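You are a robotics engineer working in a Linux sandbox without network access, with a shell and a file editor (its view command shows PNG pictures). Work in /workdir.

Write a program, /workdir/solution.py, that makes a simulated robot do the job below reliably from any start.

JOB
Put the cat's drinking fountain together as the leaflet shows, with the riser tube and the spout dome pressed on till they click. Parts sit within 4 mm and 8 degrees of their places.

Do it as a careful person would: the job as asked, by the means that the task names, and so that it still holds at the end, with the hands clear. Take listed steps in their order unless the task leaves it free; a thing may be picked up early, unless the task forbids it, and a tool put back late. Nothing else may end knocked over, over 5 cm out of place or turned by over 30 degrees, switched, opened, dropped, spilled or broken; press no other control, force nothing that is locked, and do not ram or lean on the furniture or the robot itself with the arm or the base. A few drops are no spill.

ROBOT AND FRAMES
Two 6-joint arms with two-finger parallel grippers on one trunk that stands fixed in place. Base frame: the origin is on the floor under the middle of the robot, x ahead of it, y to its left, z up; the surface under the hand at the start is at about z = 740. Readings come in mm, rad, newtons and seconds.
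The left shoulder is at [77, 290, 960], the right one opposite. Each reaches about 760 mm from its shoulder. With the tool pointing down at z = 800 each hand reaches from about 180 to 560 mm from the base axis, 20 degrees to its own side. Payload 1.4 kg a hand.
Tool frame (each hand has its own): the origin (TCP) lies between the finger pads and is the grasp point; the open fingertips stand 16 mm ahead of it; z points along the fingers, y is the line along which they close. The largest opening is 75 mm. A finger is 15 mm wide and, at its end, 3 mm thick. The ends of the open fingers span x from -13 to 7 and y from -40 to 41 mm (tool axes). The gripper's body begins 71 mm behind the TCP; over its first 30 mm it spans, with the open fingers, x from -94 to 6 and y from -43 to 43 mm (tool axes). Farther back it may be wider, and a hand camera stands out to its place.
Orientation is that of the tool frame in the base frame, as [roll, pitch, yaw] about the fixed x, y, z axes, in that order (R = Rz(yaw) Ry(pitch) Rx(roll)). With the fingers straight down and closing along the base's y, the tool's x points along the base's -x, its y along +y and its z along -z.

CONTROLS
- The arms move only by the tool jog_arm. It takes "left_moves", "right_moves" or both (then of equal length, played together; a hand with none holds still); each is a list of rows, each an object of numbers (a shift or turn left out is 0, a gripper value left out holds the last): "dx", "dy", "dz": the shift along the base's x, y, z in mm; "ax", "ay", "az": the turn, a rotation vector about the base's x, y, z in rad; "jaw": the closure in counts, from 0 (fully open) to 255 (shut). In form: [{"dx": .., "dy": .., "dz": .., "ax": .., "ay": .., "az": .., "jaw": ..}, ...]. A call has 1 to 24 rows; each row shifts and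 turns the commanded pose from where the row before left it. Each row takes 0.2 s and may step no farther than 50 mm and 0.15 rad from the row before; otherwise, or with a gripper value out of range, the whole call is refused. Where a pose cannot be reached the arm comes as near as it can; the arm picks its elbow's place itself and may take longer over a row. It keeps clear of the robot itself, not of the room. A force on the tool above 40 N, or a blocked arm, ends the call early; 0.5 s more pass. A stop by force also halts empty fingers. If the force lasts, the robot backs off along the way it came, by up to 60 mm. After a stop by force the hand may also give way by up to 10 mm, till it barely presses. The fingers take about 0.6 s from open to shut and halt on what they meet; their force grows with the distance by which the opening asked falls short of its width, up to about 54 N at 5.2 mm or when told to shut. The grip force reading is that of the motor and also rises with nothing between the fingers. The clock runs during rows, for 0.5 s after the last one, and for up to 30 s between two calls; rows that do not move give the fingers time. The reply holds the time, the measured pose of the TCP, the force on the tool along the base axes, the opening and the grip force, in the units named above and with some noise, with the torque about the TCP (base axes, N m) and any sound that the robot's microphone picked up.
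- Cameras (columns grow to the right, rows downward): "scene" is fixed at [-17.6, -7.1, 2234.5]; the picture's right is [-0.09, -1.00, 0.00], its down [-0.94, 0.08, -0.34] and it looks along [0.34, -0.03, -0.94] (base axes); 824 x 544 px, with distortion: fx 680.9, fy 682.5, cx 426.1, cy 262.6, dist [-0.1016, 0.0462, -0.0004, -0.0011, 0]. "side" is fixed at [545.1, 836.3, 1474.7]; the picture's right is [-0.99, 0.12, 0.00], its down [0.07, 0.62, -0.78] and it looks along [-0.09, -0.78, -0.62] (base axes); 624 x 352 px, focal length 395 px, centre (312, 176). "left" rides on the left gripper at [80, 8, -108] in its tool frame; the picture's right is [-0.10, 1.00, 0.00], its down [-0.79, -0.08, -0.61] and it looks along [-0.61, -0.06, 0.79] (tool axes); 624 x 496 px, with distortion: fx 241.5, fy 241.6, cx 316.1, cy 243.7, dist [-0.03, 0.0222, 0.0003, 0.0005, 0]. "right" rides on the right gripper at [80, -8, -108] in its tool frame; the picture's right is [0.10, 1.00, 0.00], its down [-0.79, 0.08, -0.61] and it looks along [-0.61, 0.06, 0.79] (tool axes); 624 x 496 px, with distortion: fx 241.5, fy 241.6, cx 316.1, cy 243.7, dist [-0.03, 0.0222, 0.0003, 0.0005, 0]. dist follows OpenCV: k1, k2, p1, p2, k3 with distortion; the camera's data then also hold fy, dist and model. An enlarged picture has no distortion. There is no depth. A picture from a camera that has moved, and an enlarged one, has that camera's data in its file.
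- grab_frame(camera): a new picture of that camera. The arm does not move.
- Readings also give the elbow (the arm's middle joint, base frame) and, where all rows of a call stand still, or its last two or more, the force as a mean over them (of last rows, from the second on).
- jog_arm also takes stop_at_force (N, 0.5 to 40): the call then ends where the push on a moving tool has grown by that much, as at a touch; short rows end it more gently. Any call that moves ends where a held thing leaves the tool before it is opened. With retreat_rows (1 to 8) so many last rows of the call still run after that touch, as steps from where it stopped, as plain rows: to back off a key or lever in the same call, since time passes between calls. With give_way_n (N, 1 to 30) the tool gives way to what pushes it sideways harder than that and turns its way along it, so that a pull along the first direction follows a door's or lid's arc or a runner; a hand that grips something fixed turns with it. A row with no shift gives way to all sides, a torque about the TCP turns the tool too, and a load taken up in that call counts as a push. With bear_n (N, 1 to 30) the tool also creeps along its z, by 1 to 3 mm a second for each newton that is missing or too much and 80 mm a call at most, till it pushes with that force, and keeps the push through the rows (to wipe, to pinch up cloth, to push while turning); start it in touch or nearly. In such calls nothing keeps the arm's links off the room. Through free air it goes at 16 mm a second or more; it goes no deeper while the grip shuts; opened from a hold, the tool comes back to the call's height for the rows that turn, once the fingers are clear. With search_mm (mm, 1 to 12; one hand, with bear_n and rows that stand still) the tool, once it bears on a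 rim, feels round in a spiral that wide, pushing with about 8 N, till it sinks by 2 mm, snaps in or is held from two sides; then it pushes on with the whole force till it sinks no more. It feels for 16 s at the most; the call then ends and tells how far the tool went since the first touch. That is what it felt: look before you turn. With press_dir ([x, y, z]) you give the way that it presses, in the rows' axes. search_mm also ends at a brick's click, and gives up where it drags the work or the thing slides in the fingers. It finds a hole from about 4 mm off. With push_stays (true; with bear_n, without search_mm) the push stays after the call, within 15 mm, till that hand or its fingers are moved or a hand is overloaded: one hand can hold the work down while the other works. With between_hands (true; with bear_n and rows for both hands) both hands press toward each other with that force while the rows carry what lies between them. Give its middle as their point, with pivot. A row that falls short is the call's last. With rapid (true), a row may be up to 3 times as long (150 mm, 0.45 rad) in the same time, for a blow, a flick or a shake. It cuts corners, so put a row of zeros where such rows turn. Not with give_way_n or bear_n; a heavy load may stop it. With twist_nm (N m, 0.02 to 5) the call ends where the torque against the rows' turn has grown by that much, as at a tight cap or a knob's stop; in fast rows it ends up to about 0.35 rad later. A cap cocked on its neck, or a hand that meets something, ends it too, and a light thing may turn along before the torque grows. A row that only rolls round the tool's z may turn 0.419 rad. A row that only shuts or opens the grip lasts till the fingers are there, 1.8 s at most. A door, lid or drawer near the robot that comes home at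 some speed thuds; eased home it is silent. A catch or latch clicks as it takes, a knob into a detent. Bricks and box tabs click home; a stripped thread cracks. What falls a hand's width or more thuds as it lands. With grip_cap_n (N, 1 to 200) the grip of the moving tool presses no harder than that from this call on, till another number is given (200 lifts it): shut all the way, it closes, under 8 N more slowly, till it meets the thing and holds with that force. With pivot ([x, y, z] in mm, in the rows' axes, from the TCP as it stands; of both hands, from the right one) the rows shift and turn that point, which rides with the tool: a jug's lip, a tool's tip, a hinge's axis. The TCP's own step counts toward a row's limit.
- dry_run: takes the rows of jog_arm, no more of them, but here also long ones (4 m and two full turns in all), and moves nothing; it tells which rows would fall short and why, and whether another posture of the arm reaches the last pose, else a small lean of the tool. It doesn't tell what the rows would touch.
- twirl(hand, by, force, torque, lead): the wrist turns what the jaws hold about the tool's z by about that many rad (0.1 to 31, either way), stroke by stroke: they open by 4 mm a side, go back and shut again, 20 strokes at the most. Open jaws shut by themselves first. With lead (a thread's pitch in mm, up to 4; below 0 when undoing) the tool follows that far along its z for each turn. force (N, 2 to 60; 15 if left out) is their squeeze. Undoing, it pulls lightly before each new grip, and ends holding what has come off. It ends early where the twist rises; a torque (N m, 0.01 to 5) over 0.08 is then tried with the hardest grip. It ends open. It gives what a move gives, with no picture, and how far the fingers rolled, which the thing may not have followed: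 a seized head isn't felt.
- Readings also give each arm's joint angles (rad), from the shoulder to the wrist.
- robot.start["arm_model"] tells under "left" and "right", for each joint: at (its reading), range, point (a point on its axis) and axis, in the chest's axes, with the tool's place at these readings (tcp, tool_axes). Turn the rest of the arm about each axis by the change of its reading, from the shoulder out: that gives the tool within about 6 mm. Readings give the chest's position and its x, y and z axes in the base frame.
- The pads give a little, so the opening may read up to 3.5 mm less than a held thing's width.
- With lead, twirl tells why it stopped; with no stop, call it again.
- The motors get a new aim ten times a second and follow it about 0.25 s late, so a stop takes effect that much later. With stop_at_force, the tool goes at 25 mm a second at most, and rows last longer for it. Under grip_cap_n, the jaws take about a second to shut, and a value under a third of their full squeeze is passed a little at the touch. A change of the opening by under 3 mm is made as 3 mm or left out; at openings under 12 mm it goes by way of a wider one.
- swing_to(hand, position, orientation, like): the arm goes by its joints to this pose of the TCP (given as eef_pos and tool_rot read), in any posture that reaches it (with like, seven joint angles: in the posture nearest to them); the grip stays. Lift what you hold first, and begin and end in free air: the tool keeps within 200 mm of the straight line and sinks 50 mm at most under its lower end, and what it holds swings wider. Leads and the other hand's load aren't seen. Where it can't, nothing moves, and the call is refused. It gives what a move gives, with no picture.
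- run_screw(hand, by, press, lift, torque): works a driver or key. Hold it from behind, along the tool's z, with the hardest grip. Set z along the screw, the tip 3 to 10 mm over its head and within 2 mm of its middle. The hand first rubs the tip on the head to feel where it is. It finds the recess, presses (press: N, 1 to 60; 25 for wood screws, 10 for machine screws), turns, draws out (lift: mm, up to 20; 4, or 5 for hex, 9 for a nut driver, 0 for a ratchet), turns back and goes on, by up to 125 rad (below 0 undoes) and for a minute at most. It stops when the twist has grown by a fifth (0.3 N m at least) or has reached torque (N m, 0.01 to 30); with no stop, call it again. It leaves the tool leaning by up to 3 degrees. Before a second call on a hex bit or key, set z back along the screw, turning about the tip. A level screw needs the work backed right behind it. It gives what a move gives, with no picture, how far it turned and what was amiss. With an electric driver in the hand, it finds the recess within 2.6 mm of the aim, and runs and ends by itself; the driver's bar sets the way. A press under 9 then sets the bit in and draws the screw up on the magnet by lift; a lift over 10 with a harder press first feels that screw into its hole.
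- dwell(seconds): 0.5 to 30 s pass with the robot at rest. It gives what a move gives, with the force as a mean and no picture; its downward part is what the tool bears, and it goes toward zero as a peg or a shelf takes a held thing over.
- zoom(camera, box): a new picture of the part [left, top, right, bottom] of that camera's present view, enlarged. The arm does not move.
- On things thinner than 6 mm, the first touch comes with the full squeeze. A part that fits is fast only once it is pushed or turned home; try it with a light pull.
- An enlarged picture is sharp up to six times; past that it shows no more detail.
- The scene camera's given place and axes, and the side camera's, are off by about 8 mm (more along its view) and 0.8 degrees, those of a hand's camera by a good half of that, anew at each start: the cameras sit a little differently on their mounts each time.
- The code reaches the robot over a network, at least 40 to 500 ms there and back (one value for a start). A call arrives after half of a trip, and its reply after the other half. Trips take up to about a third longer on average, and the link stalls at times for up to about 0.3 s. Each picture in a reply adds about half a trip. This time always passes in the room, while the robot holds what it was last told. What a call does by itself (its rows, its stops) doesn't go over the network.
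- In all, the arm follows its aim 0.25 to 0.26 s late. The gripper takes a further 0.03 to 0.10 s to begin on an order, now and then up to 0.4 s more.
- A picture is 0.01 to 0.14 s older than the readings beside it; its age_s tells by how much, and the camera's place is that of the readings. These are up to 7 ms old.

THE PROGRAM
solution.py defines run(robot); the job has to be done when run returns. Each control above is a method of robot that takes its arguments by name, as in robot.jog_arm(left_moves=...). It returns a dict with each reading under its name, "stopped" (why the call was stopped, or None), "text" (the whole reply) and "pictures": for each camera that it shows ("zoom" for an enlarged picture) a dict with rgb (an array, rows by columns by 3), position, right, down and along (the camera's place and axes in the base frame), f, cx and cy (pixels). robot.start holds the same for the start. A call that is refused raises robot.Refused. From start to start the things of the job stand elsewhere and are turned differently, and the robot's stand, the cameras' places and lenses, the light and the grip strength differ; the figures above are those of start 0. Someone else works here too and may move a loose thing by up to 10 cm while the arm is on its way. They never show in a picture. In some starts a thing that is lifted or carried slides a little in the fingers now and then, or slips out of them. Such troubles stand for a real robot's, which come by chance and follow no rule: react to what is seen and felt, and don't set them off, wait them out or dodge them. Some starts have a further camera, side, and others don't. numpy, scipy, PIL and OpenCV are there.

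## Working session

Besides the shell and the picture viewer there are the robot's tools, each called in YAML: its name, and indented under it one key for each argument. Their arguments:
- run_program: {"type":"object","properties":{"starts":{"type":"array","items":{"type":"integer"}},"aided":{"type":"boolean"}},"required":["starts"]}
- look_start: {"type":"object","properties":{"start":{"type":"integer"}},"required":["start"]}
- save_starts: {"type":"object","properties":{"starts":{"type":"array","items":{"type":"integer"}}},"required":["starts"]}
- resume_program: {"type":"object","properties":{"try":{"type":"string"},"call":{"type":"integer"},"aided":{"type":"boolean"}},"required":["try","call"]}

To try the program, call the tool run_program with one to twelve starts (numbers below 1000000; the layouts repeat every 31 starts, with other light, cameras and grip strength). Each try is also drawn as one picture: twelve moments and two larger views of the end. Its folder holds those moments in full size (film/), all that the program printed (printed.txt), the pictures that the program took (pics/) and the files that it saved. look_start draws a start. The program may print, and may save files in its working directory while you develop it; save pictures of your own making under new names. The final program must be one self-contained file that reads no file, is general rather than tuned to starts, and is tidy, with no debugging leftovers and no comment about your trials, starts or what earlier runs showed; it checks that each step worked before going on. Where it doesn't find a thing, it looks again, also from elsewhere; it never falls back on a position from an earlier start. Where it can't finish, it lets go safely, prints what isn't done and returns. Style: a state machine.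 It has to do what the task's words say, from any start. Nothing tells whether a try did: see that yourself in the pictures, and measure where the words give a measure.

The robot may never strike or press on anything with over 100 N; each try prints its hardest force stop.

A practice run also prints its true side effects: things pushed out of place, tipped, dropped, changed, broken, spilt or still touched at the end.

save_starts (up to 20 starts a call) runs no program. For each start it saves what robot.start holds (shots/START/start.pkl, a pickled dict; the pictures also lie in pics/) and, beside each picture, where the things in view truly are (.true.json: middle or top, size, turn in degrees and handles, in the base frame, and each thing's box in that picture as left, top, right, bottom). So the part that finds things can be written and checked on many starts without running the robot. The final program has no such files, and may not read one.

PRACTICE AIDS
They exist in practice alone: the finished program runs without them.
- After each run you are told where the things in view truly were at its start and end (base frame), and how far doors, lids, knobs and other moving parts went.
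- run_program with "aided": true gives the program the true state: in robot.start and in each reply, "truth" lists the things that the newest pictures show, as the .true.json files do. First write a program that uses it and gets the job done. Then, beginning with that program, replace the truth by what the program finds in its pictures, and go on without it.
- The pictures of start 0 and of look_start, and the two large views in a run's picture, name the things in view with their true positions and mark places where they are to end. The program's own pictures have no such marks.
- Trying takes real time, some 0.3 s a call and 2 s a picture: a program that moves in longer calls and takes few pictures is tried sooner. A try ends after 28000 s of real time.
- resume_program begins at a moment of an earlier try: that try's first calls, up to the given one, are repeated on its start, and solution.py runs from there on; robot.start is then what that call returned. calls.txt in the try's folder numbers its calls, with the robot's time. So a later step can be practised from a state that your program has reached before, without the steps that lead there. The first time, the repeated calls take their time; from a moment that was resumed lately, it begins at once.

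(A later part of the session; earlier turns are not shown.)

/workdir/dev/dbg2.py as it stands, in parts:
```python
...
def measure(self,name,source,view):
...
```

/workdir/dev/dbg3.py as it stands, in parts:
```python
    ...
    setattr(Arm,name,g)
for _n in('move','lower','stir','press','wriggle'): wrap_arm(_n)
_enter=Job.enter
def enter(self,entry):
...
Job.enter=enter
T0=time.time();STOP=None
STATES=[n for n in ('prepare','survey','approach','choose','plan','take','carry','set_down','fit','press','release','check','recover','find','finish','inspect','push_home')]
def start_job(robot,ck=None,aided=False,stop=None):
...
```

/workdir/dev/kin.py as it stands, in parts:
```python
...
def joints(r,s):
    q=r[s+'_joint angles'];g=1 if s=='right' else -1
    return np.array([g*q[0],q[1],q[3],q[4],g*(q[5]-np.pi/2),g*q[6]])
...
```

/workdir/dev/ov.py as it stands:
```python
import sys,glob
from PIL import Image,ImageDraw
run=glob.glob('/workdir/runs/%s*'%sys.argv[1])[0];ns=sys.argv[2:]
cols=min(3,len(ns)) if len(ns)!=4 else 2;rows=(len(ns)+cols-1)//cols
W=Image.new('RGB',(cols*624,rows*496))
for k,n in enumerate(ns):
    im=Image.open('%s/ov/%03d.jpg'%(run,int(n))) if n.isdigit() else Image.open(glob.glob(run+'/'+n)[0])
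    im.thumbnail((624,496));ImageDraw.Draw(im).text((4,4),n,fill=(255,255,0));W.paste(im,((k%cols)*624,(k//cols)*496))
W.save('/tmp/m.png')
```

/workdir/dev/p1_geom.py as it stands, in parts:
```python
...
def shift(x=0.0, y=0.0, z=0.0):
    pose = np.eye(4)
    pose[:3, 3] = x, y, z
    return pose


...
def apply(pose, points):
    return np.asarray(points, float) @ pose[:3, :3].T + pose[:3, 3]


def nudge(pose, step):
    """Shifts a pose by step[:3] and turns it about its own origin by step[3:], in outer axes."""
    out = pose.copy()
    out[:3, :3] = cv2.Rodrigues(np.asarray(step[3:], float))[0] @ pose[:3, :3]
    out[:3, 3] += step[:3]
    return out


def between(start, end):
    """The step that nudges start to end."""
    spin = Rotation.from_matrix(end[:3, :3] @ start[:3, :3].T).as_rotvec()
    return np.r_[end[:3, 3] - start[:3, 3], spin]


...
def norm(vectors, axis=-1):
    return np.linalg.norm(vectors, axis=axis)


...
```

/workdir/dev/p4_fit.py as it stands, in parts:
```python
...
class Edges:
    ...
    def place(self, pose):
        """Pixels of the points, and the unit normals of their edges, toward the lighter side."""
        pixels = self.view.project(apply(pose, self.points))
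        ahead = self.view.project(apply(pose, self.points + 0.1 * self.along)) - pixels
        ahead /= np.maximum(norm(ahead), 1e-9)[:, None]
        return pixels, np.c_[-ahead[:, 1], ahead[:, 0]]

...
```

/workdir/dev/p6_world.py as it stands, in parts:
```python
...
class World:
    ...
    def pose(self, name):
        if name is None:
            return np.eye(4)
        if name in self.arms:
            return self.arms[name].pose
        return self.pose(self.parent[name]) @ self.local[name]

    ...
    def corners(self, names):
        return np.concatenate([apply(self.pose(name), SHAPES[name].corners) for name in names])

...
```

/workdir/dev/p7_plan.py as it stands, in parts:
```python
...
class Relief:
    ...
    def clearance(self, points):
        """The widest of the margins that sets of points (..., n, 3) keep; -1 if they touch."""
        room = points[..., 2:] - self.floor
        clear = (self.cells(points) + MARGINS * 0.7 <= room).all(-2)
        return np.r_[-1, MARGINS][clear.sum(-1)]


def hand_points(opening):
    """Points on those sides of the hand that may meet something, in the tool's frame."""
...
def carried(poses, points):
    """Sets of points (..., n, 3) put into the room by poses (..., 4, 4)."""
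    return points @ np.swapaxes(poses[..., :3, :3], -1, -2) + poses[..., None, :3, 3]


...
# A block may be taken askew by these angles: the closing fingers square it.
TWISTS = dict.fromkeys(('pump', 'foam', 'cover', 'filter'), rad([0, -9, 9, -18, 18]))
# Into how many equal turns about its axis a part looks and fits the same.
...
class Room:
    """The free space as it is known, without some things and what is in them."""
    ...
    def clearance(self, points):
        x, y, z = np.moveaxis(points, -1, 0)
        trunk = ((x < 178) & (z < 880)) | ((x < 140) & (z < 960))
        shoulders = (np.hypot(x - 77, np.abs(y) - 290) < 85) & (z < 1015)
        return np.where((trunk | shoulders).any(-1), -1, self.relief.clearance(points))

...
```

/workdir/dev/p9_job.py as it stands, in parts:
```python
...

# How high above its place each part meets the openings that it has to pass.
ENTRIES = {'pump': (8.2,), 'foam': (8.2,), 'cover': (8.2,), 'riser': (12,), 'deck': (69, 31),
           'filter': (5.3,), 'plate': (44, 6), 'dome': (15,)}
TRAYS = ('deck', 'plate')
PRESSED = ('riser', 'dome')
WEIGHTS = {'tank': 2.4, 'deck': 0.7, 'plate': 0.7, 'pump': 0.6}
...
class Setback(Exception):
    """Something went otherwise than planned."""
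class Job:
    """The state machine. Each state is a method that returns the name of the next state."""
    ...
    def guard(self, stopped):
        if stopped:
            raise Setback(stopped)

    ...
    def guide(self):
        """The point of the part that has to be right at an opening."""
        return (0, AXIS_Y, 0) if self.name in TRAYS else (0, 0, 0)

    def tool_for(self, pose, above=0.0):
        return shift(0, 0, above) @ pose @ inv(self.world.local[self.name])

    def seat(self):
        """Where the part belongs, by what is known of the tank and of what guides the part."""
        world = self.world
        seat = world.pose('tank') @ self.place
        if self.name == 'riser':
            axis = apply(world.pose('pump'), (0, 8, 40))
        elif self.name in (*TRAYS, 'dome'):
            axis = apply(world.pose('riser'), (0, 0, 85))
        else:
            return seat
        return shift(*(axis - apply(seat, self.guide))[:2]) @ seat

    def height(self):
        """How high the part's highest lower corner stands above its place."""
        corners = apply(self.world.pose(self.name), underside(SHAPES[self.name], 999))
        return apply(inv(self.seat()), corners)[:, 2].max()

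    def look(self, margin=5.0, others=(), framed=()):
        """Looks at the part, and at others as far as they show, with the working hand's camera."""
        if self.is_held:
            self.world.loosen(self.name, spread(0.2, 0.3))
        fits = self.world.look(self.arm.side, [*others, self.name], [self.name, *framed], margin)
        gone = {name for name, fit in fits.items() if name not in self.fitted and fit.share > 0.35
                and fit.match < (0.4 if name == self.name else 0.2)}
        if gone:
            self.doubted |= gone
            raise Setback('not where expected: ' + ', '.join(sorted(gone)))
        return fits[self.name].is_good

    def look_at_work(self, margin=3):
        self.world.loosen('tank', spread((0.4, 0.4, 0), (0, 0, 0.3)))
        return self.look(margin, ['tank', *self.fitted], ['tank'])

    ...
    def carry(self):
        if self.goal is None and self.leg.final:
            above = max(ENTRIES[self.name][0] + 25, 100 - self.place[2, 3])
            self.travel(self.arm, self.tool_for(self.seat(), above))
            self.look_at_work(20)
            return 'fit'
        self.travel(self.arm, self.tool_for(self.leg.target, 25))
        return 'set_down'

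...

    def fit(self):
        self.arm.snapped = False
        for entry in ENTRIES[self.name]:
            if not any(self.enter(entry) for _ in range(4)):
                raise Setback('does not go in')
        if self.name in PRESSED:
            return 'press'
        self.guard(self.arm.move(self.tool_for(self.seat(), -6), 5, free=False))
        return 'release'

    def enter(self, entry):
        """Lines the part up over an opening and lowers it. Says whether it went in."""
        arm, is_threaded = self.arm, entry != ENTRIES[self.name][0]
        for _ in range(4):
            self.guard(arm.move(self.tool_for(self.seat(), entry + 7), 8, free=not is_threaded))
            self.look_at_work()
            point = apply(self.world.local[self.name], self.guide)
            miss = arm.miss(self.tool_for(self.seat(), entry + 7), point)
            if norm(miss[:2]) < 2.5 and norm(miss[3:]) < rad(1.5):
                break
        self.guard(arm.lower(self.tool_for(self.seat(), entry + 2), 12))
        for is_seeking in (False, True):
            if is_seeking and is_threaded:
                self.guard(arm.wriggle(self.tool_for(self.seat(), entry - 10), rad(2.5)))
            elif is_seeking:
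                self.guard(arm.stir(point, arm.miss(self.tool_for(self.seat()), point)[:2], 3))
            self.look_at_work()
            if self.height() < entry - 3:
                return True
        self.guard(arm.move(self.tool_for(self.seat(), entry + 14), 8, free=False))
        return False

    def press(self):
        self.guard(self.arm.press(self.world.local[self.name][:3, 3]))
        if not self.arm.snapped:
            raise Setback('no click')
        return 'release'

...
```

```bash
cd /workdir; sed -n '/#277 t=/,/#346 t=/p' runs/019_start18/log.txt | cut -c1-190 | grep -v 'see right tank' | head -48; python dev/ov.py 019_start18 295 305 ; grep -n "#3[012][0-9] " runs/019_start18/joints.txt | sed -n 5,20p | cut -c1-200
```

```text
== #277 t=468 real=807 release cover true c=[316.0, -13.0, 764.0] yaw=45.0 tilt=0 z=[744.0, 785.0] | est [317.3 -13.5 743.9] yaw 45.1 lean 0.2
  #280 move l [ 0.0  0.0 97.2  0.0  0.0  0.0] -> [ 1.1 -0.2  1.5 -0.4 -0.1 -0.2] F [ 0.5 -0.2 -0.5] calls 1 
== #280 t=473 real=811 check cover 
  #281 see left tank m=0.88 sh=0.51 d=[-0.7  0.5  1.7  0.3 -0.2 -0.1] sd=[3.5 3.3 2.5 0.8 0.8 0.8] 0.2s
  #281 see left pump m=0.00 sh=0.14 d=[ 0.0 -0.0  0.0 -0.0 -0.0 -0.0] sd=[0.7 0.7 2.3 1.6 1.6 1.3] 0.5s
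  #281 see left cover m=0.64 sh=0.99 d=[ 0.1  0.7 -1.0 -0.3 -0.0  0.1] sd=[1.3 1.3 1.3 1.6 1.6 1.5] 0.2s
== #281 t=473 real=813 choose cover true c=[316.0, -13.0, 764.0] yaw=45.0 tilt=0 z=[744.0, 784.0] | est [316.7 -12.8 743.3] yaw 45.3 lean 0.1
== #281 t=473 real=813 plan riser 
== #281 t=473 real=813 approach riser 
  #284 see right plate m=0.82 sh=0.97 d=[-1.1  0.2 -1.9 -0.8  0.2  0.1] sd=[6.5 8.9 7.4 1.5 1.5 1.6] 0.2s
  #284 see right stand m=0.73 sh=0.88 d=[ 0.3 -0.5 -1.0 -0.1 -0.2  0.1] sd=[0.6 1.0 1.4 0.3 0.3 0.2] 0.1s
  #284 see right riser m=0.78 sh=1.00 d=[ 0.1 -0.0  0.1 -0.1  0.1 -0.0] sd=[0.5 0.6 0.7 0.3 0.3 0.2] 0.0s
  #285 move r [ -1.0   2.1 -31.6  -1.2   0.4   0.3] -> [ 1.8  0.2  1.4 -0.0 -0.8  0.1] F [-0.7 -1.3  0.2] calls 1 
== #285 t=485 real=824 take riser true c=[256.0, -257.0, 790.0] yaw=-114.0 tilt=0 z=[748.0, 833.0] | est [ 256.  -256.6  748. ] yaw -114.0 lean 0.0
  #286 see right riser m=0.72 sh=1.00 d=[-0.3  0.0  0.7 -0.2  0.2 -0.0] sd=[1.6 2.8 1.6 0.5 0.5 0.5] 0.1s
  #287 move r [  1.6   1.0 -30.0  -0.2  -0.7   0.2] -> [ 1.6  0.3  1.3  0.2 -0.7  0.0] F [-0.7  0.5  0.7] calls 1 
  #288 right {} F [0.2, 0.4, 0.2] op 14.9 54.5 | 
  #289 move r [ 0.0  0.0 35.0  0.0  0.0  0.0] -> [-1.2 -0.9 -0.5 -0.2  0.5 -0.1] F [ 0.5  0.1 -0.9] calls 1 
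  #290 see right riser m=0.69 sh=0.70 d=[ 0.3 -0.2  0.6 -0.3  0.4 -0.3] sd=[1.5 2.0 2.0 3.0 3.0 3.1] 0.1s
== #290 t=490 real=831 carry riser true c=[256.0, -256.0, 826.0] yaw=-114.0 tilt=0 z=[784.0, 869.0] | est [ 256.5 -256.6  783.9] yaw -114.3 lean 0.1
  #293 see right pump m=0.05 sh=0.21 d=[-0.1  0.0  0.3 -0.1 -0.1 -0.0] sd=[0.8 0.7 2.4 1.6 1.6 1.3] 0.7s
  #293 see right cover m=0.68 sh=0.94 d=[-0.0  0.4  0.3  0.2  0.1 -0.0] sd=[0.4 0.5 0.5 0.5 0.5 0.3] 0.1s
  #293 see right riser m=0.68 sh=0.70 d=[ 0.5  0.7 -0.6  0.2 -0.2  0.8] sd=[1.6 1.6 1.7 3.1 3.1 4.2] 0.3s
== #293 t=498 real=843 fit riser 
  #294 move r [  2.5   0.4 -38.0   1.2   0.1  -1.4] -> [ 0.3 -0.6  0.4  0.0 -0.3  0.2] F [-0.3  1.4  0.3] calls 1 
  #295 see right pump m=0.08 sh=0.12 d=[-0.0  0.1  0.8 -0.3 -0.1  0.1] sd=[0.8 0.8 2.3 1.6 1.6 1.3] 0.5s
  #295 see right cover m=0.63 sh=0.89 d=[ 0.1  0.3  0.3 -0.0  0.2 -0.0] sd=[0.4 0.5 0.4 0.4 0.4 0.3] 0.1s
  #295 see right riser m=0.55 sh=0.70 d=[-0.1 -0.4 -0.2 -0.5  0.3  1.1] sd=[0.7 0.8 1.3 0.9 0.8 4.2] 0.1s
  #296 move r [ 2.0 -1.9  0.3  0.5 -0.2 -1.1] -> [-0.0 -0.2  0.7  0.3 -0.1  0.2] F [ 1.8  1.  -0.2] calls 1 
  #297 see right cover m=0.63 sh=0.89 d=[ 0.1  0.2  0.2  0.0  0.1 -0.0] sd=[0.3 0.4 0.4 0.3 0.3 0.3] 0.1s
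  #297 see right riser m=0.55 sh=0.69 d=[-0.0 -0.0 -0.1 -0.1  0.1 -0.8] sd=[0.5 0.5 0.9 0.7 0.6 4.0] 0.0s
  #298 lower r [ 0.4 -0.5 -3.9  0.4 -0.3  0.9] -> [ 0.9 -0.9  3.9 -0.3  0.2 -0.4] F [ 0.  -0.5  7.5] calls 1 
  #299 see right cover m=0.63 sh=0.87 d=[ 0.0  0.1  0.0 -0.1  0.1 -0.0] sd=[0.3 0.4 0.3 0.3 0.3 0.2] 0.0s
  #299 see right riser m=0.56 sh=0.70 d=[-0.0 -0.1  0.0  0.0 -0.0  0.6] sd=[0.4 0.5 0.7 0.6 0.6 3.7] 0.0s
  #300 stir r  F [-0.9 -1.4  3.5] calls 1 
  #301 see right cover m=0.65 sh=0.86 d=[-0.0 -0.0  0.2 -0.1  0.1  0.0] sd=[0.3 0.3 0.3 0.2 0.2 0.2] 0.0s
  #301 see right riser m=0.56 sh=0.70 d=[ 0.0 -0.0  0.0 -0.0 -0.0  0.7] sd=[0.4 0.5 0.7 0.6 0.6 3.5] 0.0s
  #302 move r [ 0.1 -0.3 14.6 -0.3  0.3 -1.7] -> [-0.7 -0.3 -1.4 -0.2  0.5 -0.0] F [ 0.2  0.5 -0.2] calls 1 
  enter 12 False height 27.5 [ 1.4  0.6 27.4  0.2 -0.5  0.0]
  #303 move r [-0.7 -0.3 -8.4 -0.2  0.5 -0.0] -> [-0.7 -1.1 -1.5 -0.4  0.3 -0.0] F [0.3 0.1 1.3] calls 1 
  #304 see right pump m=0.09 sh=0.13 d=[-0.2  0.2  1.6 -0.6 -0.0 -0.1] sd=[0.8 0.8 2.3 1.6 1.6 1.3] 0.5s
  #304 see right cover m=0.71 sh=0.75 d=[-0.0  0.1  0.1 -0.0  0.1  0.0] sd=[0.3 0.4 0.3 0.3 0.3 0.2] 0.0s
  #304 see right riser m=0.56 sh=0.69 d=[ 0.0 -0.0 -0.0 -0.0 -0.0 -0.5] sd=[0.4 0.4 0.6 0.6 0.6 3.3] 0.0s
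  #305 lower r [-0.7 -1.0 -6.4 -0.4  0.5  0.5] -> [-0.7 -1.5  9.3 -0.0  0.3 -0.3] F [ 0.4 -0.1  1.5] calls 1 
  #306 see right cover m=0.59 sh=0.92 d=[-0.0  0.0  0.0 -0.0  0.0  0.0] sd=[0.3 0.4 0.3 0.3 0.3 0.2] 0.0s
  #306 see right riser m=0.54 sh=0.61 d=[ 0.1 -0.0  0.0 -0.0 -0.0  0.4] sd=[0.4 0.4 0.6 0.6 0.6 3.2] 0.0s
  enter 12 True height 5.2 [ 1.9  0.9  5.1  0.1 -0.4  0.5]
== #306 t=519 real=878 press riser true c=[312.0, -5.0, 826.0] yaw=14.0 tilt=0 z=[784.0, 869.0] | est [313.8  -3.2 782.4] yaw 15.3 lean 0.4
170:#307 r press 1 lead [ 0 21 14  1 -1  0] moved [ 1  0  0 -1  2  0] lag [-1 21 13  2 -2 -0] sag [ 2 -1 -6  2  3  0] F [0.1 0.4 5. ] op 14.9
171:#308 r press 1 lead [ 0 31 21  2 -1  0] moved [ 0  2 -2  2  1  0] lag [-0 30 22 -0 -2  0] sag [ 2 -1 -6  2  3  0] F [-1.1 -0.3  6. ] op 14.9
172:#309 r press 1 lead [ 0 42 27  2 -1  1] moved [ 1 -0  1 -1  1 -1] lag [-1 42 26  3 -2  2] sag [ 2 -1 -6  2  3  0] F [ 0.  -1.2  8.5] op 14.9
173:#310 r press 1 lead [ 0 52 34  2 -2  1] moved [-1  2 -2  2 -1  1] lag [ 1 51 36  0 -1  0] sag [ 2 -1 -6  2  3  0] F [-0.7 -0.3 10.8] op 14.9
174:#311 r press 1 lead [ 0 63 41  2 -2  1] moved [ 0 -0  1 -0  1  0] lag [-0 63 40  3 -3  1] sag [ 2 -1 -6  2  3  0] F [-0.4 -0.4 11.9] op 14.9
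175:#312 r press 1 lead [ 0 73 48  3 -3  1] moved [-1  2 -2  2 -0 -1] lag [ 1 72 49  1 -2  2] sag [ 2 -1 -6  2  3  0] F [-0.8 -0.4 14.7] op 14.9
176:#313 r press 1 lead [ 0 84 54  2 -3  1] moved [ 1  0  1 -1  0  1] lag [-1 84 54  3 -3  1] sag [ 2 -1 -6  2  3  0] F [ 0.2  0.  17. ] op 14.9
177:#314 r press 1 lead [ 0 94 61  3 -3  1] moved [-0  1 -1  2 -0 -0] lag [ 0 93 62  1 -3  2] sag [ 2 -1 -6  2  3  0] F [-1.7 -1.7 18.7] op 14.9
178:#315 r press 1 lead [  0 104  68   2  -4   1] moved [-1 -0  1 -1 -0 -1] lag [  1 105  67   3  -4   2] sag [ 2 -1 -6  2  3  0] F [-0.7 -0.9 21.3] op 14.9
179:#316 r press 1 lead [  0 115  75   2  -4   2] moved [-0 -1  2 -1 -0 -0] lag [  0 115  73   3  -4   2] sag [ 2 -1 -6  2  3  0] F [-0.6 -1.1 23.3] op 14.9
180:#317 r press 1 lead [  0 125  81   2  -5   2] moved [-0  2  3  2 -1 -1] lag [  0 124  78   1  -4   3] sag [ 2 -1 -6  2  3  0] F [-1.3 -1.5 26. ] op 14.9
181:#318 r press 1 lead [  0 135  87  -1  -5   2] moved [ 1  5  2 -1  2  2] lag [ -1 130  85  -0  -7  -0] sag [ 2 -1 -6  2  3  0] F [-1.1 -0.7 27.6] op 14.9
182:#319 r press 1 lead [  0 145  93  -6  -6   2] moved [ 1  5 -1  0  1 -1] lag [ -1 140  94  -6  -7   3] sag [ 2 -1 -6  2  3  0] F [ 0.4 -1.4 29.7] op 14.9
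183:#320 r press 1 lead [  0 155  99  -9  -7   3] moved [-1  3 -3  3 -3 -2] lag [  1 152 101 -12  -5   4] sag [ 2 -1 -6  2  3  0] F [-1.3 -2.1 31.7] op 14.9
184:#321 r press 1 lead [  0 165 105 -11  -6   3] moved [ 1 -0  1 -0  1  2] lag [ -1 165 104 -11  -8   0] sag [ 2 -1 -6  2  3  0] F [-1.8 -1.2 33. ] op 14.9
185:#322 r press 3 lead [ 0 16 10 -1 -1  0] moved [ -1 -15  -8  -2  -2  -1] lag [ 1 31 18  1  1  1] sag [ 2 -1 -6  2  3  0] F [-0.2  0.   5.7] op 14.9Traceback (most recent call last):
  File "/workdir/dev/ov.py", line 7, in <module>
    im=Image.open('%s/ov/%03d.jpg'%(run,int(n))) if n.isdigit() else Image.open(glob.glob(run+'/'+n)[0])
       ~~~~~~~~~~^^^^^^^^^^^^^^^^^^^^^^^^^^^^^^^
    fp = builtins.open(filename, "rb")
FileNotFoundError: [Errno 2] No such file or directory: '/workdir/runs/019_start18/ov/305.jpg'
```

View /tmp/m.png

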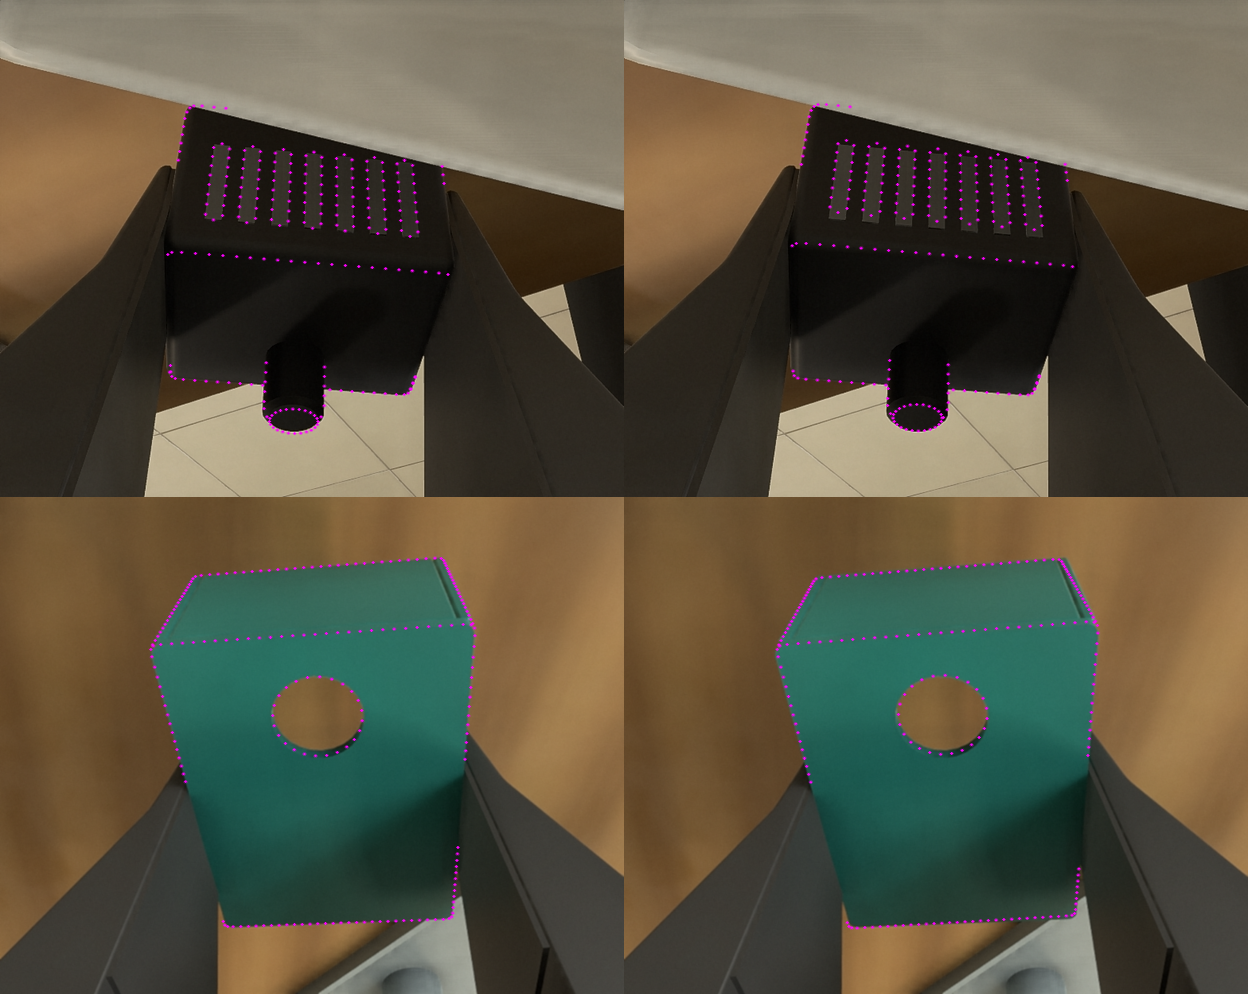

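```bash
cd /workdir; python - <<'E'
p='dev/p9_job.py';s=open(p).read()
a=s.index("# How high above its place each part");b=s.index("TRAYS = ")
s=s[:a]+'''# A part enters its opening on a slant: one corner dips in first, set aside to where it is free, and
# is then drawn against the opening's side while the part is levelled. An entry gives the opening's
# height over the part's place and its half size, the mm aside, the slant's degrees and the corners.
Entry = collections.namedtuple('Entry', 'height half aside slant corners')
BOX = np.array([(1, 1), (-1, -1), (1, -1), (-1, 1)])
RING = np.array([(np.cos(a), np.sin(a)) for a in rad([0, 180, 45, 225, 135, 315, 90, 270])])
ENTRIES = {'pump': Entry(8.2, (22, 18), -4, 8, BOX), 'foam': Entry(8.2, (11, 11), -3, 8, RING[6:]),
           'cover': Entry(8.2, (26.5, 35.5), 3.3, 5, BOX), 'riser': Entry(12, (5, 5), 2.5, 12, RING),
           'deck': Entry(69, (8.5, 8.5), 3.5, 12, RING), 'filter': Entry(5.3, (45, 23), -4, 5, BOX),
           'plate': Entry(44, (8.5, 8.5), 3.5, 12, RING), 'dome': Entry(15, (8.5, 8.5), 3.5, 12, RING)}
# A tray that is threaded on the riser meets the tank's rim at this height over its place.
RIMS = {'deck': 31, 'plate': 6}
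'''+s[b:]
s=s.replace("TRAYS = ('deck', 'plate')\n","").replace("in TRAYS","in RIMS").replace("(*TRAYS, 'dome')","(*RIMS, 'dome')")
s=s.replace("above = max(ENTRIES[self.name][0] + 25","above = max(ENTRIES[self.name].height + 25")
s=s.replace("axis = apply(world.pose('pump'), (0, 8, 40))","axis = (apply(world.pose('pump'), (0, 8, 40)) + apply(world.pose('cover'), (0, 21.25, 40))) / 2")
a=s.index("    def fit(self):");b=s.index("    def press(self):")
s=s[:a]+'''    def fit(self):
        arm, entry = self.arm, ENTRIES[self.name]
        arm.snapped = False
        for corner, share in itertools.islice(itertools.cycle(self.slants()), 6):
            self.guard(arm.move(self.slanted(corner, share, 1, 7), 8))
            self.look_at_work()
            self.guard(arm.move(self.slanted(corner, share, 1, 4), 5))
            stops = [(share, 1, -3), (share, -1.2, -4), (0.3 * share, -1.3, -9), (0, 0, -13)]
            self.guard(arm.trace([self.slanted(corner, *stop) for stop in stops], 3.5))
            if self.has_passed(entry.height):
                return 'press' if self.name in PRESSED else 'thread' if self.name in RIMS else 'seat_part'
            self.guard(arm.move(self.tool_for(self.seat(), entry.height + 10), 8, free=False))
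        raise Setback('does not go in')

    def thread(self):
        """Slides a tray down the riser and past the tank's rim."""
        arm, rim = self.arm, RIMS[self.name]
        for _ in range(4):
            for _ in range(2):
                self.guard(arm.move(self.tool_for(self.seat(), rim + 6), 6, free=False))
                self.look_at_work()
            self.guard(arm.trace([self.tool_for(self.seat(), rim + above) for above in (2, -11)], 4))
            if self.has_passed(rim):
                return 'seat_part'
            self.guard(arm.wriggle(self.tool_for(self.seat(), rim - 10), rad(2.5)))
            if self.has_passed(rim):
                return 'seat_part'
        raise Setback('does not pass the rim')

    def seat_part(self):
        self.guard(self.arm.move(self.tool_for(self.seat(), -6), 5, free=False))
        return 'release'

'''+s[b:]
a=s.index("    def look(self, margin=5.0")
s=s[:a]+'''    def has_passed(self, height):
        self.look_at_work()
        return self.height() < height - min(3.5, 0.45 * height)

    def slanted(self, corner, share, aside, above):
        """The tool's pose with the part on a share of its slant, that corner lowest and that far
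        above the opening, and set aside by so many times its entry's measure."""
        entry = ENTRIES[self.name]
        down = corner / entry.half / norm(corner / entry.half)
        pivot = shift(*corner * entry.half) @ shift(*self.guide)
        slant = nudge(pivot, np.r_[corner * entry.aside * aside, entry.height + above,
                                   np.cross((0, 0, 1), (*down, 0)) * rad(entry.slant) * share])
        return self.tool_for(self.seat() @ slant @ inv(pivot))

    def slants(self):
        """The corners, each with a share of the slant, that leave the hand most room."""
        room, points = Room(self.world, [self.name]), hand_points(self.arm.opening)
        found = []
        for corner, share in itertools.product(ENTRIES[self.name].corners, (1, 0.6, 0.3)):
            tools = np.array([self.slanted(corner, share, aside, -3) for aside in (1, -0.3)])
            cramped = np.maximum(5 - room.clearance(carried(tools, points)).min(), 0) / 3
            strained = np.maximum(1 - joint_room(self.arm.joints(tools)).min() / 0.06, 0) * 3
            found.append((cramped + strained + 1.5 * (1 - share), corner, share))
        return [(corner, share) for _, corner, share in sorted(found, key=lambda item: item[0])[:3]]

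'''+s[a:]
open(p,'w').write(s)

p='dev/p5_arm.py';s=open(p).read()
a=s.index("    def lower(self");b=s.index("    def wriggle(")
s=s[:a]+'''    def trace(self, stops, pace):
        """Goes through several poses, on a way where it may meet something."""
        lines = [self.line(stop, pace, start) for start, stop in zip([self.pose, *stops], stops)]
        return self.follow(np.concatenate(lines), free=False)

'''+s[b:]
open(p,'w').write(s)

p='dev/p7_plan.py';s=open(p).read()
s=s.replace("TWISTS = dict.fromkeys(('pump', 'foam', 'cover', 'filter'), rad([0, -9, 9, -18, 18]))","TWISTS = dict.fromkeys(('pump', 'foam', 'filter'), rad([0, -9, 9, -18, 18])) | {'cover': rad([0, -7, 7])}")
open(p,'w').write(s)

p='dev/dbg3.py';s=open(p).read()
s=s.replace("for _n in('move','lower','stir','press','wriggle')","for _n in('move','trace','press','wriggle')")
a=s.index("_enter=Job.enter");b=s.index("T0=time.time();STOP")
s=s[:a]+'''_hp=Job.has_passed
def has_passed(self,h):
    h0=self.height();r=_hp(self,h);t=TRUTH.get(self.name)
    log('  PASS',self.name,h,r,'height %.1f -> %.1f'%(h0,self.height()),fmt(between(self.seat(),self.world.pose(self.name))),t and (t['foot_top_z'],t['tilt']));return r
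Job.has_passed=has_passed
_sl=Job.slants
def slants(self):
    r=_sl(self);log('  slants',[(c.round(1).tolist(),k) for c,k in r]);return r
Job.slants=slants
'''+s[b:]
s=s.replace("'inspect','push_home')","'inspect','thread','seat_part','right')")
open(p,'w').write(s)
E
cat > solution.py <<'E'
for _f in('h','dbg2','dbg3'): exec(open('/workdir/dev/%s.py'%_f).read())
def run(robot):
    start_job(robot,aided=True)
E
cat > dev/sum.sh <<'E'
#!/bin/bash
# short summary of a run's log
for d in /workdir/runs/$1*; do echo "## $d"; grep -E '^!!|PASS|^== .* (choose|finish|recover)|^== end|Error|  !! TRUTH moved|heard|stopped|File' $d/log.txt | grep -v 'TRUTH moved tank' | cut -c1-${2:-170}; done
E
chmod +x dev/sum.sh
```

```text
(no output)
```

run_program:
  starts: [18,6,12]
  aided: true

```text
start 18: the program ran to its end; ended at 255 s after 127 calls; force stops 0; side effects: none; picture: runs/023_start18/film.png
truly, at the start (base frame, mm): fountain tank middle [418.0, 46.0, 782.0], turned -6.0 degrees; fountain pump middle [263.0, 89.0, 763.0], turned 64.0 degrees; foam block middle [401.0, 217.0, 755.0], turned -34.0 degrees; pump cover middle [507.0, 228.0, 760.0], turned -149.0 degrees; filter deck middle [420.0, 402.0, 752.0], turned -125.0 degrees; carbon filter middle [256.0, 244.0, 749.0], turned -164.0 degrees; drinking plate middle [450.0, -341.0, 754.0], turned -62.0 degrees; riser tube middle [256.0, -257.0, 790.0], turned -114.0 degrees; spout dome middle [414.0, -118.0, 757.0], turned 105.0 degrees; drying stand middle [240.0, -294.0, 753.0], turned -114.0 degrees
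truly, at the end (base frame, mm): fountain tank middle [424.0, 23.0, 782.0], turned 150.0 degrees; fountain pump middle [263.0, 89.0, 763.0], turned 64.0 degrees; foam block middle [401.0, 217.0, 755.0], turned -34.0 degrees; pump cover middle [507.0, 228.0, 760.0], turned -149.0 degrees; filter deck middle [420.0, 402.0, 752.0], turned -125.0 degrees; carbon filter middle [256.0, 244.0, 749.0], turned -164.0 degrees; drinking plate middle [450.0, -341.0, 754.0], turned -62.0 degrees; riser tube middle [256.0, -257.0, 790.0], turned -114.0 degrees; spout dome middle [414.0, -118.0, 757.0], turned 105.0 degrees; drying stand middle [240.0, -294.0, 753.0], turned -114.0 degrees
pump: the fingers met something
pump: the fingers met something
pump: the fingers met something
pump: the fingers met something
pump: the fingers met something
pump: the fingers met something
pump: the fingers met something
pump: the fingers met something
pump: the fingers met something
pump: the fingers met something
end 127 calls []

start 6: the program ran to its end; ended at 228 s after 144 calls; force stops 0; side effects: none; picture: runs/023_start6/film.png
truly, at the start (base frame, mm): fountain tank middle [408.0, 69.0, 782.0], turned 176.0 degrees; fountain pump middle [282.0, 197.0, 763.0], turned -6.0 degrees; foam block middle [416.0, 215.0, 755.0], turned -98.0 degrees; pump cover middle [337.0, 427.0, 760.0], turned 165.0 degrees; filter deck middle [531.0, 376.0, 752.0], turned 155.0 degrees; carbon filter middle [378.0, 571.0, 749.0], turned -174.0 degrees; drinking plate middle [619.0, -219.0, 754.0], turned 106.0 degrees; riser tube middle [412.0, -215.0, 790.0], turned -111.0 degrees; spout dome middle [309.0, -207.0, 757.0], turned 87.0 degrees; drying stand middle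 [398.0, -252.0, 753.0], turned -111.0 degrees
truly, at the end (base frame, mm): fountain tank middle [401.0, 24.0, 782.0], turned 120.0 degrees; fountain pump middle [376.0, 10.0, 767.0], turned 120.0 degrees; foam block middle [405.0, 27.0, 759.0], turned -60.0 degrees; pump cover middle [389.0, 16.0, 764.0], turned 120.0 degrees; filter deck middle [531.0, 376.0, 752.0], turned 155.0 degrees; carbon filter middle [378.0, 571.0, 749.0], turned -174.0 degrees; drinking plate middle [619.0, -219.0, 754.0], turned 106.0 degrees; riser tube middle [425.0, -23.0, 752.0], turned -82.0 degrees; spout dome middle [309.0, -207.0, 757.0], turned 87.0 degrees; drying stand middle [396.0, -253.0, 753.0], turned -109.0 degrees
foam: not where expected: foam
riser: not where expected: riser
end 144 calls ['pump', 'foam', 'cover']

start 12: the program ran to its end; ended at 474 s after 305 calls; force stops 0; side effects: none; picture: runs/023_start12/film.png
truly, at the start (base frame, mm): fountain tank middle [489.0, 59.0, 782.0], turned -153.0 degrees; fountain pump middle [304.0, 81.0, 763.0], turned -69.0 degrees; foam block middle [400.0, 209.0, 755.0], turned -39.0 degrees; pump cover middle [515.0, 266.0, 760.0], turned -136.0 degrees; filter deck middle [498.0, 476.0, 752.0], turned 165.0 degrees; carbon filter middle [307.0, 432.0, 749.0], turned 52.0 degrees; drinking plate middle [540.0, -260.0, 754.0], turned -166.0 degrees; riser tube middle [382.0, -118.0, 790.0], turned -93.0 degrees; spout dome middle [354.0, -307.0, 757.0], turned -105.0 degrees; drying stand middle [380.0, -158.0, 753.0], turned -93.0 degrees
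truly, at the end (base frame, mm): fountain tank middle [450.0, 26.0, 782.0], turned 150.0 degrees; fountain pump middle [436.0, 1.0, 767.0], turned 150.0 degrees; foam block middle [453.0, 31.0, 763.0], turned -30.0 degrees; pump cover middle [443.0, 14.0, 765.0], turned 150.0 degrees; filter deck middle [450.0, 25.0, 806.0], turned 149.0 degrees; carbon filter middle [465.0, 50.0, 806.0], turned -31.0 degrees; drinking plate middle [449.0, 25.0, 833.0], turned 150.0 degrees; riser tube middle [432.0, -6.0, 821.0], turned -46.0 degrees; spout dome middle [432.0, -6.0, 866.0], turned -16.0 degrees; drying stand middle [379.0, -159.0, 753.0], turned -92.0 degrees; leaflet middle [770.0, 161.0, 873.0], turned -99.0 degrees
foam: not where expected: foam
end 305 calls ['pump', 'foam', 'cover', 'riser', 'deck', 'filter', 'plate', 'dome']
```

```bash
cd /workdir; dev/sum.sh 023_start12; dev/sum.sh 023_start6; sed -n '/approach pump/,/recover pump/p' runs/023_start18/log.txt | head -14 | cut -c1-170
```

```text
## /workdir/runs/023_start12
== #8 t=6 real=14 choose None 
== #26 t=41 real=85 choose tank true c=[450.0, 27.0, 782.0] yaw=150.0 tilt=0 z=[740.0, 825.0] | est [449.1  24.8 740.1] yaw 149.3 lean 0.3
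  !! TRUTH moved pump [304.0, 81.0, 763.0] -69.0 -> [304.0, 79.0, 763.0] -64.0 #33
  PASS pump 8.2 True height -0.9 -> 0.1 [ 0.2 -0.9 -0.2 -0.1  0.6  0.3] ([744.0, 792.0], 3)
== #48 t=82 real=163 choose pump true c=[437.0, 3.0, 767.0] yaw=150.0 tilt=0 z=[744.0, 790.0] | est [435.1   0.5 743.8] yaw 149.7 lean 0.3
!! setback not where expected: foam
== #58 t=100 real=192 recover foam true c=[397.0, 210.0, 790.0] yaw=-39.0 tilt=0 z=[775.0, 805.0] | est [396.1 209.2 775.6] yaw -39.3 lean 0.1
== #63 t=108 real=204 choose foam true c=[396.0, 210.0, 755.0] yaw=-38.0 tilt=0 z=[740.0, 770.0] | est [396. 210. 740.] yaw -38.0 lean 0.0
  PASS foam 8.2 False height 31.2 -> 32.7 [-0.3 -5.6 31.7 -3.1  0.4 -0.5] ([775.0, 808.0], 6)
  PASS foam 8.2 False height 31.7 -> 32.7 [ 2.4 -5.4 31.8 -2.3 -0.3 -0.7] ([775.0, 808.0], 6)
  PASS foam 8.2 False height 8.1 -> 8.9 [ 3.0  0.8  8.6  0.8 -0.8 -0.1] ([753.0, 784.0], 2)
  PASS foam 8.2 False height 5.8 -> 7.7 [ 1.1 -1.1  7.1 -2.0  0.8  0.4] ([751.0, 783.0], 5)
  PASS foam 8.2 False height 6.2 -> 7.7 [ 0.5 -2.3  7.4 -1.3  0.7  0.1] ([751.0, 783.0], 4)
  PASS foam 8.2 True height -1.1 -> 0.3 [-0.1 -0.2  0.1  0.8 -0.5 -0.1] ([744.0, 775.0], 2)
== #115 t=184 real=386 choose foam true c=[453.0, 30.0, 759.0] yaw=-30.0 tilt=0 z=[744.0, 774.0] | est [451.5  30.  744. ] yaw -29.7 lean 0.2
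  !! TRUTH moved foam [453.0, 31.0, 758.0] -30.0 -> [453.0, 31.0, 763.0] -30.0 #131
  PASS cover 8.2 False height 7.6 -> 8.7 [ 0.3  0.5  7.9 -1.0  0.6  0.9] ([752.0, 793.0], 1)
  PASS cover 8.2 False height 7.8 -> 8.9 [ 0.6 -0.8  8.6 -0.3 -0.1  0.3] ([753.0, 793.0], 0)
  !! TRUTH moved foam [455.0, 30.0, 764.0] -30.0 -> [451.0, 32.0, 763.0] -30.0 #139
  !! TRUTH moved foam [451.0, 32.0, 763.0] -30.0 -> [456.0, 29.0, 764.0] -30.0 #140
  PASS cover 8.2 True height -0.3 -> 0.2 [-0.3 -0.6 -0.0  0.2 -0.0  0.3] ([744.0, 785.0], 1)
== #149 t=235 real=506 choose cover true c=[443.0, 13.0, 765.0] yaw=150.0 tilt=2 z=[744.0, 786.0] | est [440.7  12.5 744.4] yaw 149.2 lean 0.5
  PASS riser 12 True height 1.4 -> 0.7 [ 1.7 -0.5  0.6  0.0 -0.3 -0.1] ([780.0, 865.0], 0)
  #174 right {} F [0.3, -0.8, 14.5] op 14.8 59.7 | heard: snap
== #179 t=283 real=609 choose riser true c=[433.0, -5.0, 821.0] yaw=-46.0 tilt=0 z=[778.0, 863.0] | est [432.8  -4.6 778.1] yaw -45.8 lean 0.2
  PASS deck 69 True height 56.0 -> 55.6 [-0.5 -2.2 55.1 -0.3 -0.1 -0.5] ([849.0, 874.0], 0)
  PASS deck 31 False height 30.0 -> 30.3 [ 2.5 -1.2 29.3 -0.4 -0.6 -0.1] ([823.0, 849.0], 1)
  PASS deck 31 False height 30.9 -> 30.6 [ 4.7 -2.2 28.8 -0.6 -1.1  0.3] ([821.0, 849.0], 1)
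  PASS deck 31 True height 18.4 -> 20.1 [ 0.3  0.1 19.4  0.2  0.4  0.0] ([813.0, 838.0], 0)
== #216 t=336 real=728 choose deck true c=[451.0, 25.0, 806.0] yaw=150.0 tilt=0 z=[794.0, 818.0] | est [451.   24.8 794.1] yaw 148.7 lean 0.1
  PASS filter 5.3 True height -0.2 -> 0.0 [ 3.2  0.4 -0.6 -0.7 -0.2  0.2] ([797.0, 816.0], 0)
== #237 t=366 real=794 choose filter true c=[467.0, 51.0, 806.0] yaw=-30.0 tilt=0 z=[797.0, 815.0] | est [467.2  50.6 797.1] yaw -31.3 lean 0.1
  PASS plate 44 True height 32.4 -> 34.0 [-0.9  0.3 32.8 -0.6 -0.0  0.1] ([851.0, 881.0], 1)
  PASS plate 6 False height 4.4 -> 5.8 [-1.4 -0.3  2.4 -2.2  1.3  0.2] ([819.0, 852.0], 2)
  PASS plate 6 False height 10.0 -> 6.3 [ 0.8  0.3  5.7 -0.1 -0.3  0.4] ([824.0, 853.0], 0)
  PASS plate 6 True height -1.0 -> -0.5 [-0.9 -0.2 -0.8 -0.2  0.1  0.0] ([819.0, 846.0], 0)
== #275 t=427 real=931 choose plate true c=[449.0, 25.0, 833.0] yaw=150.0 tilt=0 z=[819.0, 846.0] | est [449.5  25.6 819.1] yaw 148.9 lean 0.2
  PASS dome 15 True height 3.8 -> 2.9 [ 0.6 -0.1  2.6  0.5 -0.0 -0.3] ([850.0, 885.0], 1)
  #300 right {} F [-1.4, -0.2, 18.4] op 47.1 59.5 | heard: snap
== #305 t=474 real=1037 choose dome true c=[432.0, -6.0, 866.0] yaw=-16.0 tilt=0 z=[849.0, 883.0] | est [432.3  -4.1 848.8] yaw -16.3 lean 0.3
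== #305 t=474 real=1037 finish dome 
== end #305 t=474 real=1037 ['pump', 'foam', 'cover', 'riser', 'deck', 'filter', 'plate', 'dome']
## /workdir/runs/023_start6
== #8 t=7 real=14 choose None 
== #26 t=43 real=87 choose tank true c=[401.0, 24.0, 782.0] yaw=120.0 tilt=0 z=[740.0, 825.0] | est [402.2  23.6 740. ] yaw 120.1 lean 0.1
  PASS pump 8.2 True height -0.3 -> 1.0 [-1.2 -0.4  0.7  0.0 -0.7  0.0] ([744.0, 791.0], 1)
== #48 t=79 real=160 choose pump true c=[377.0, 10.0, 767.0] yaw=120.0 tilt=0 z=[744.0, 790.0] | est [377.    9.6 744.2] yaw 120.1 lean 0.5
  !! TRUTH moved foam [416.0, 215.0, 755.0] -98.0 -> [427.0, 212.0, 756.0] -101.0 #55
!! setback not where expected: foam
== #57 t=92 real=184 recover foam true c=[428.0, 212.0, 790.0] yaw=-101.0 tilt=1 z=[775.0, 806.0] | est [417.5 212.  775.8] yaw -98.4 lean 0.5
== #62 t=100 real=196 choose foam true c=[427.0, 211.0, 755.0] yaw=-101.0 tilt=0 z=[740.0, 770.0] | est [427. 211. 740.] yaw -101.0 lean 0.0
  PASS foam 8.2 False height 8.6 -> 7.3 [ 0.3 -1.8  6.9 -0.8  0.5 -0.4] ([751.0, 783.0], 4)
  PASS foam 8.2 False height 7.4 -> 7.2 [ 0.3 -1.0  7.0 -0.6  0.2 -0.2] ([752.0, 783.0], 3)
  PASS foam 8.2 False height 5.4 -> 7.8 [ 0.8 -3.8  7.3 -1.0 -0.9 -0.4] ([752.0, 784.0], 3)
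  PASS foam 8.2 True height 0.1 -> -0.9 [ 0.6  1.5 -1.0 -0.0  0.3  0.0] ([744.0, 775.0], 3)
== #101 t=159 real=335 choose foam true c=[405.0, 27.0, 759.0] yaw=-59.0 tilt=0 z=[744.0, 774.0] | est [405.3  25.4 743.9] yaw -59.6 lean 0.1
  PASS cover 8.2 True height -0.9 -> -0.4 [ 0.7  0.1 -0.6  0.1 -0.2 -0.0] ([744.0, 784.0], 0)
== #123 t=194 real=409 choose cover true c=[389.0, 16.0, 764.0] yaw=120.0 tilt=0 z=[744.0, 784.0] | est [387.7  14.4 743.9] yaw 119.8 lean 0.3
!! setback not where expected: riser
== #137 t=218 real=457 recover riser true c=[379.0, -1.0, 843.0] yaw=-44.0 tilt=12 z=[799.0, 886.0] | est [372.6   4.2 799.7] yaw -45.0 lean 11.4
  #141 right {} F [0.2, -0.1, 0.1] op 24.9 0.0 | heard: thud
== #144 t=228 real=476 finish riser 
== end #144 t=228 real=476 ['pump', 'foam', 'cover']
== #27 t=49 real=97 approach pump 
  #29 see left foam m=0.69 sh=1.00 d=[ 5.1 -3.6  0.9  0.4 -0.9 -0.6] sd=[5.6 5.8 5.6 1.2 1.2 1.6] 0.1s
  #29 see left cover m=0.79 sh=0.16 d=[-1.4  2.1 -0.2  0.0  0.1  0.1] sd=[3.7 3.9 2.0 0.7 0.7 2.2] 0.4s
  #29 see left filter m=0.89 sh=0.52 d=[-1.2 -0.9  3.0  0.7  0.7  0.3] sd=[1.5 2.0 2.0 0.7 0.6 0.7] 0.1s
  #29 see left stand m=0.48 sh=0.16 d=[ 3.0 -4.2  9.3 -0.9  0.4 -0.3] sd=[5.5 3.5 4.2 0.5 0.5 2.1] 0.2s
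  #29 see left pump m=0.66 sh=1.00 d=[ 0.5 -0.4  0.8 -0.0  0.3  0.2] sd=[0.6 0.5 0.9 0.3 0.4 0.5] 0.0s
  #30 move l [  2.8  -4.5 -26.2  -0.1   1.2  -0.4] -> [ 0.6 -1.4  0.4 -0.1 -0.1 -0.3] F [-0.6  0.   0.8] calls 1 
== #30 t=58 real=108 take pump true c=[263.0, 89.0, 763.0] yaw=64.0 tilt=0 z=[740.0, 786.0] | est [262.4  89.6 740. ] yaw 64.8 lean 0.1
  #31 see left pump m=0.61 sh=1.00 d=[-0.9  0.2 -0.2  0.2  0.6 -0.2] sd=[1.9 2.0 1.4 0.5 0.5 0.6] 0.1s
  #32 move l [  0.4  -1.5 -39.7   0.1   0.5  -0.5] -> [ 2.1 -1.9 -6.9 -0.2 -0.3  0.1] F [-1.4  2.6  6.7] calls 1 
!! setback the fingers met something
== #32 t=60 real=112 recover pump true c=[263.0, 89.0, 763.0] yaw=64.0 tilt=0 z=[740.0, 786.0] | est [262.3  89.6 740. ] yaw 64.7 lean 0.1
== #37 t=70 real=128 approach pump 
  #39 see left tank m=0.85 sh=0.12 d=[-0.9 -4.2  1.7 -0.2 -0.2 -0.6] sd=[6.0 7.3 6.7 1.5 1.5 1.5] 0.1s
```

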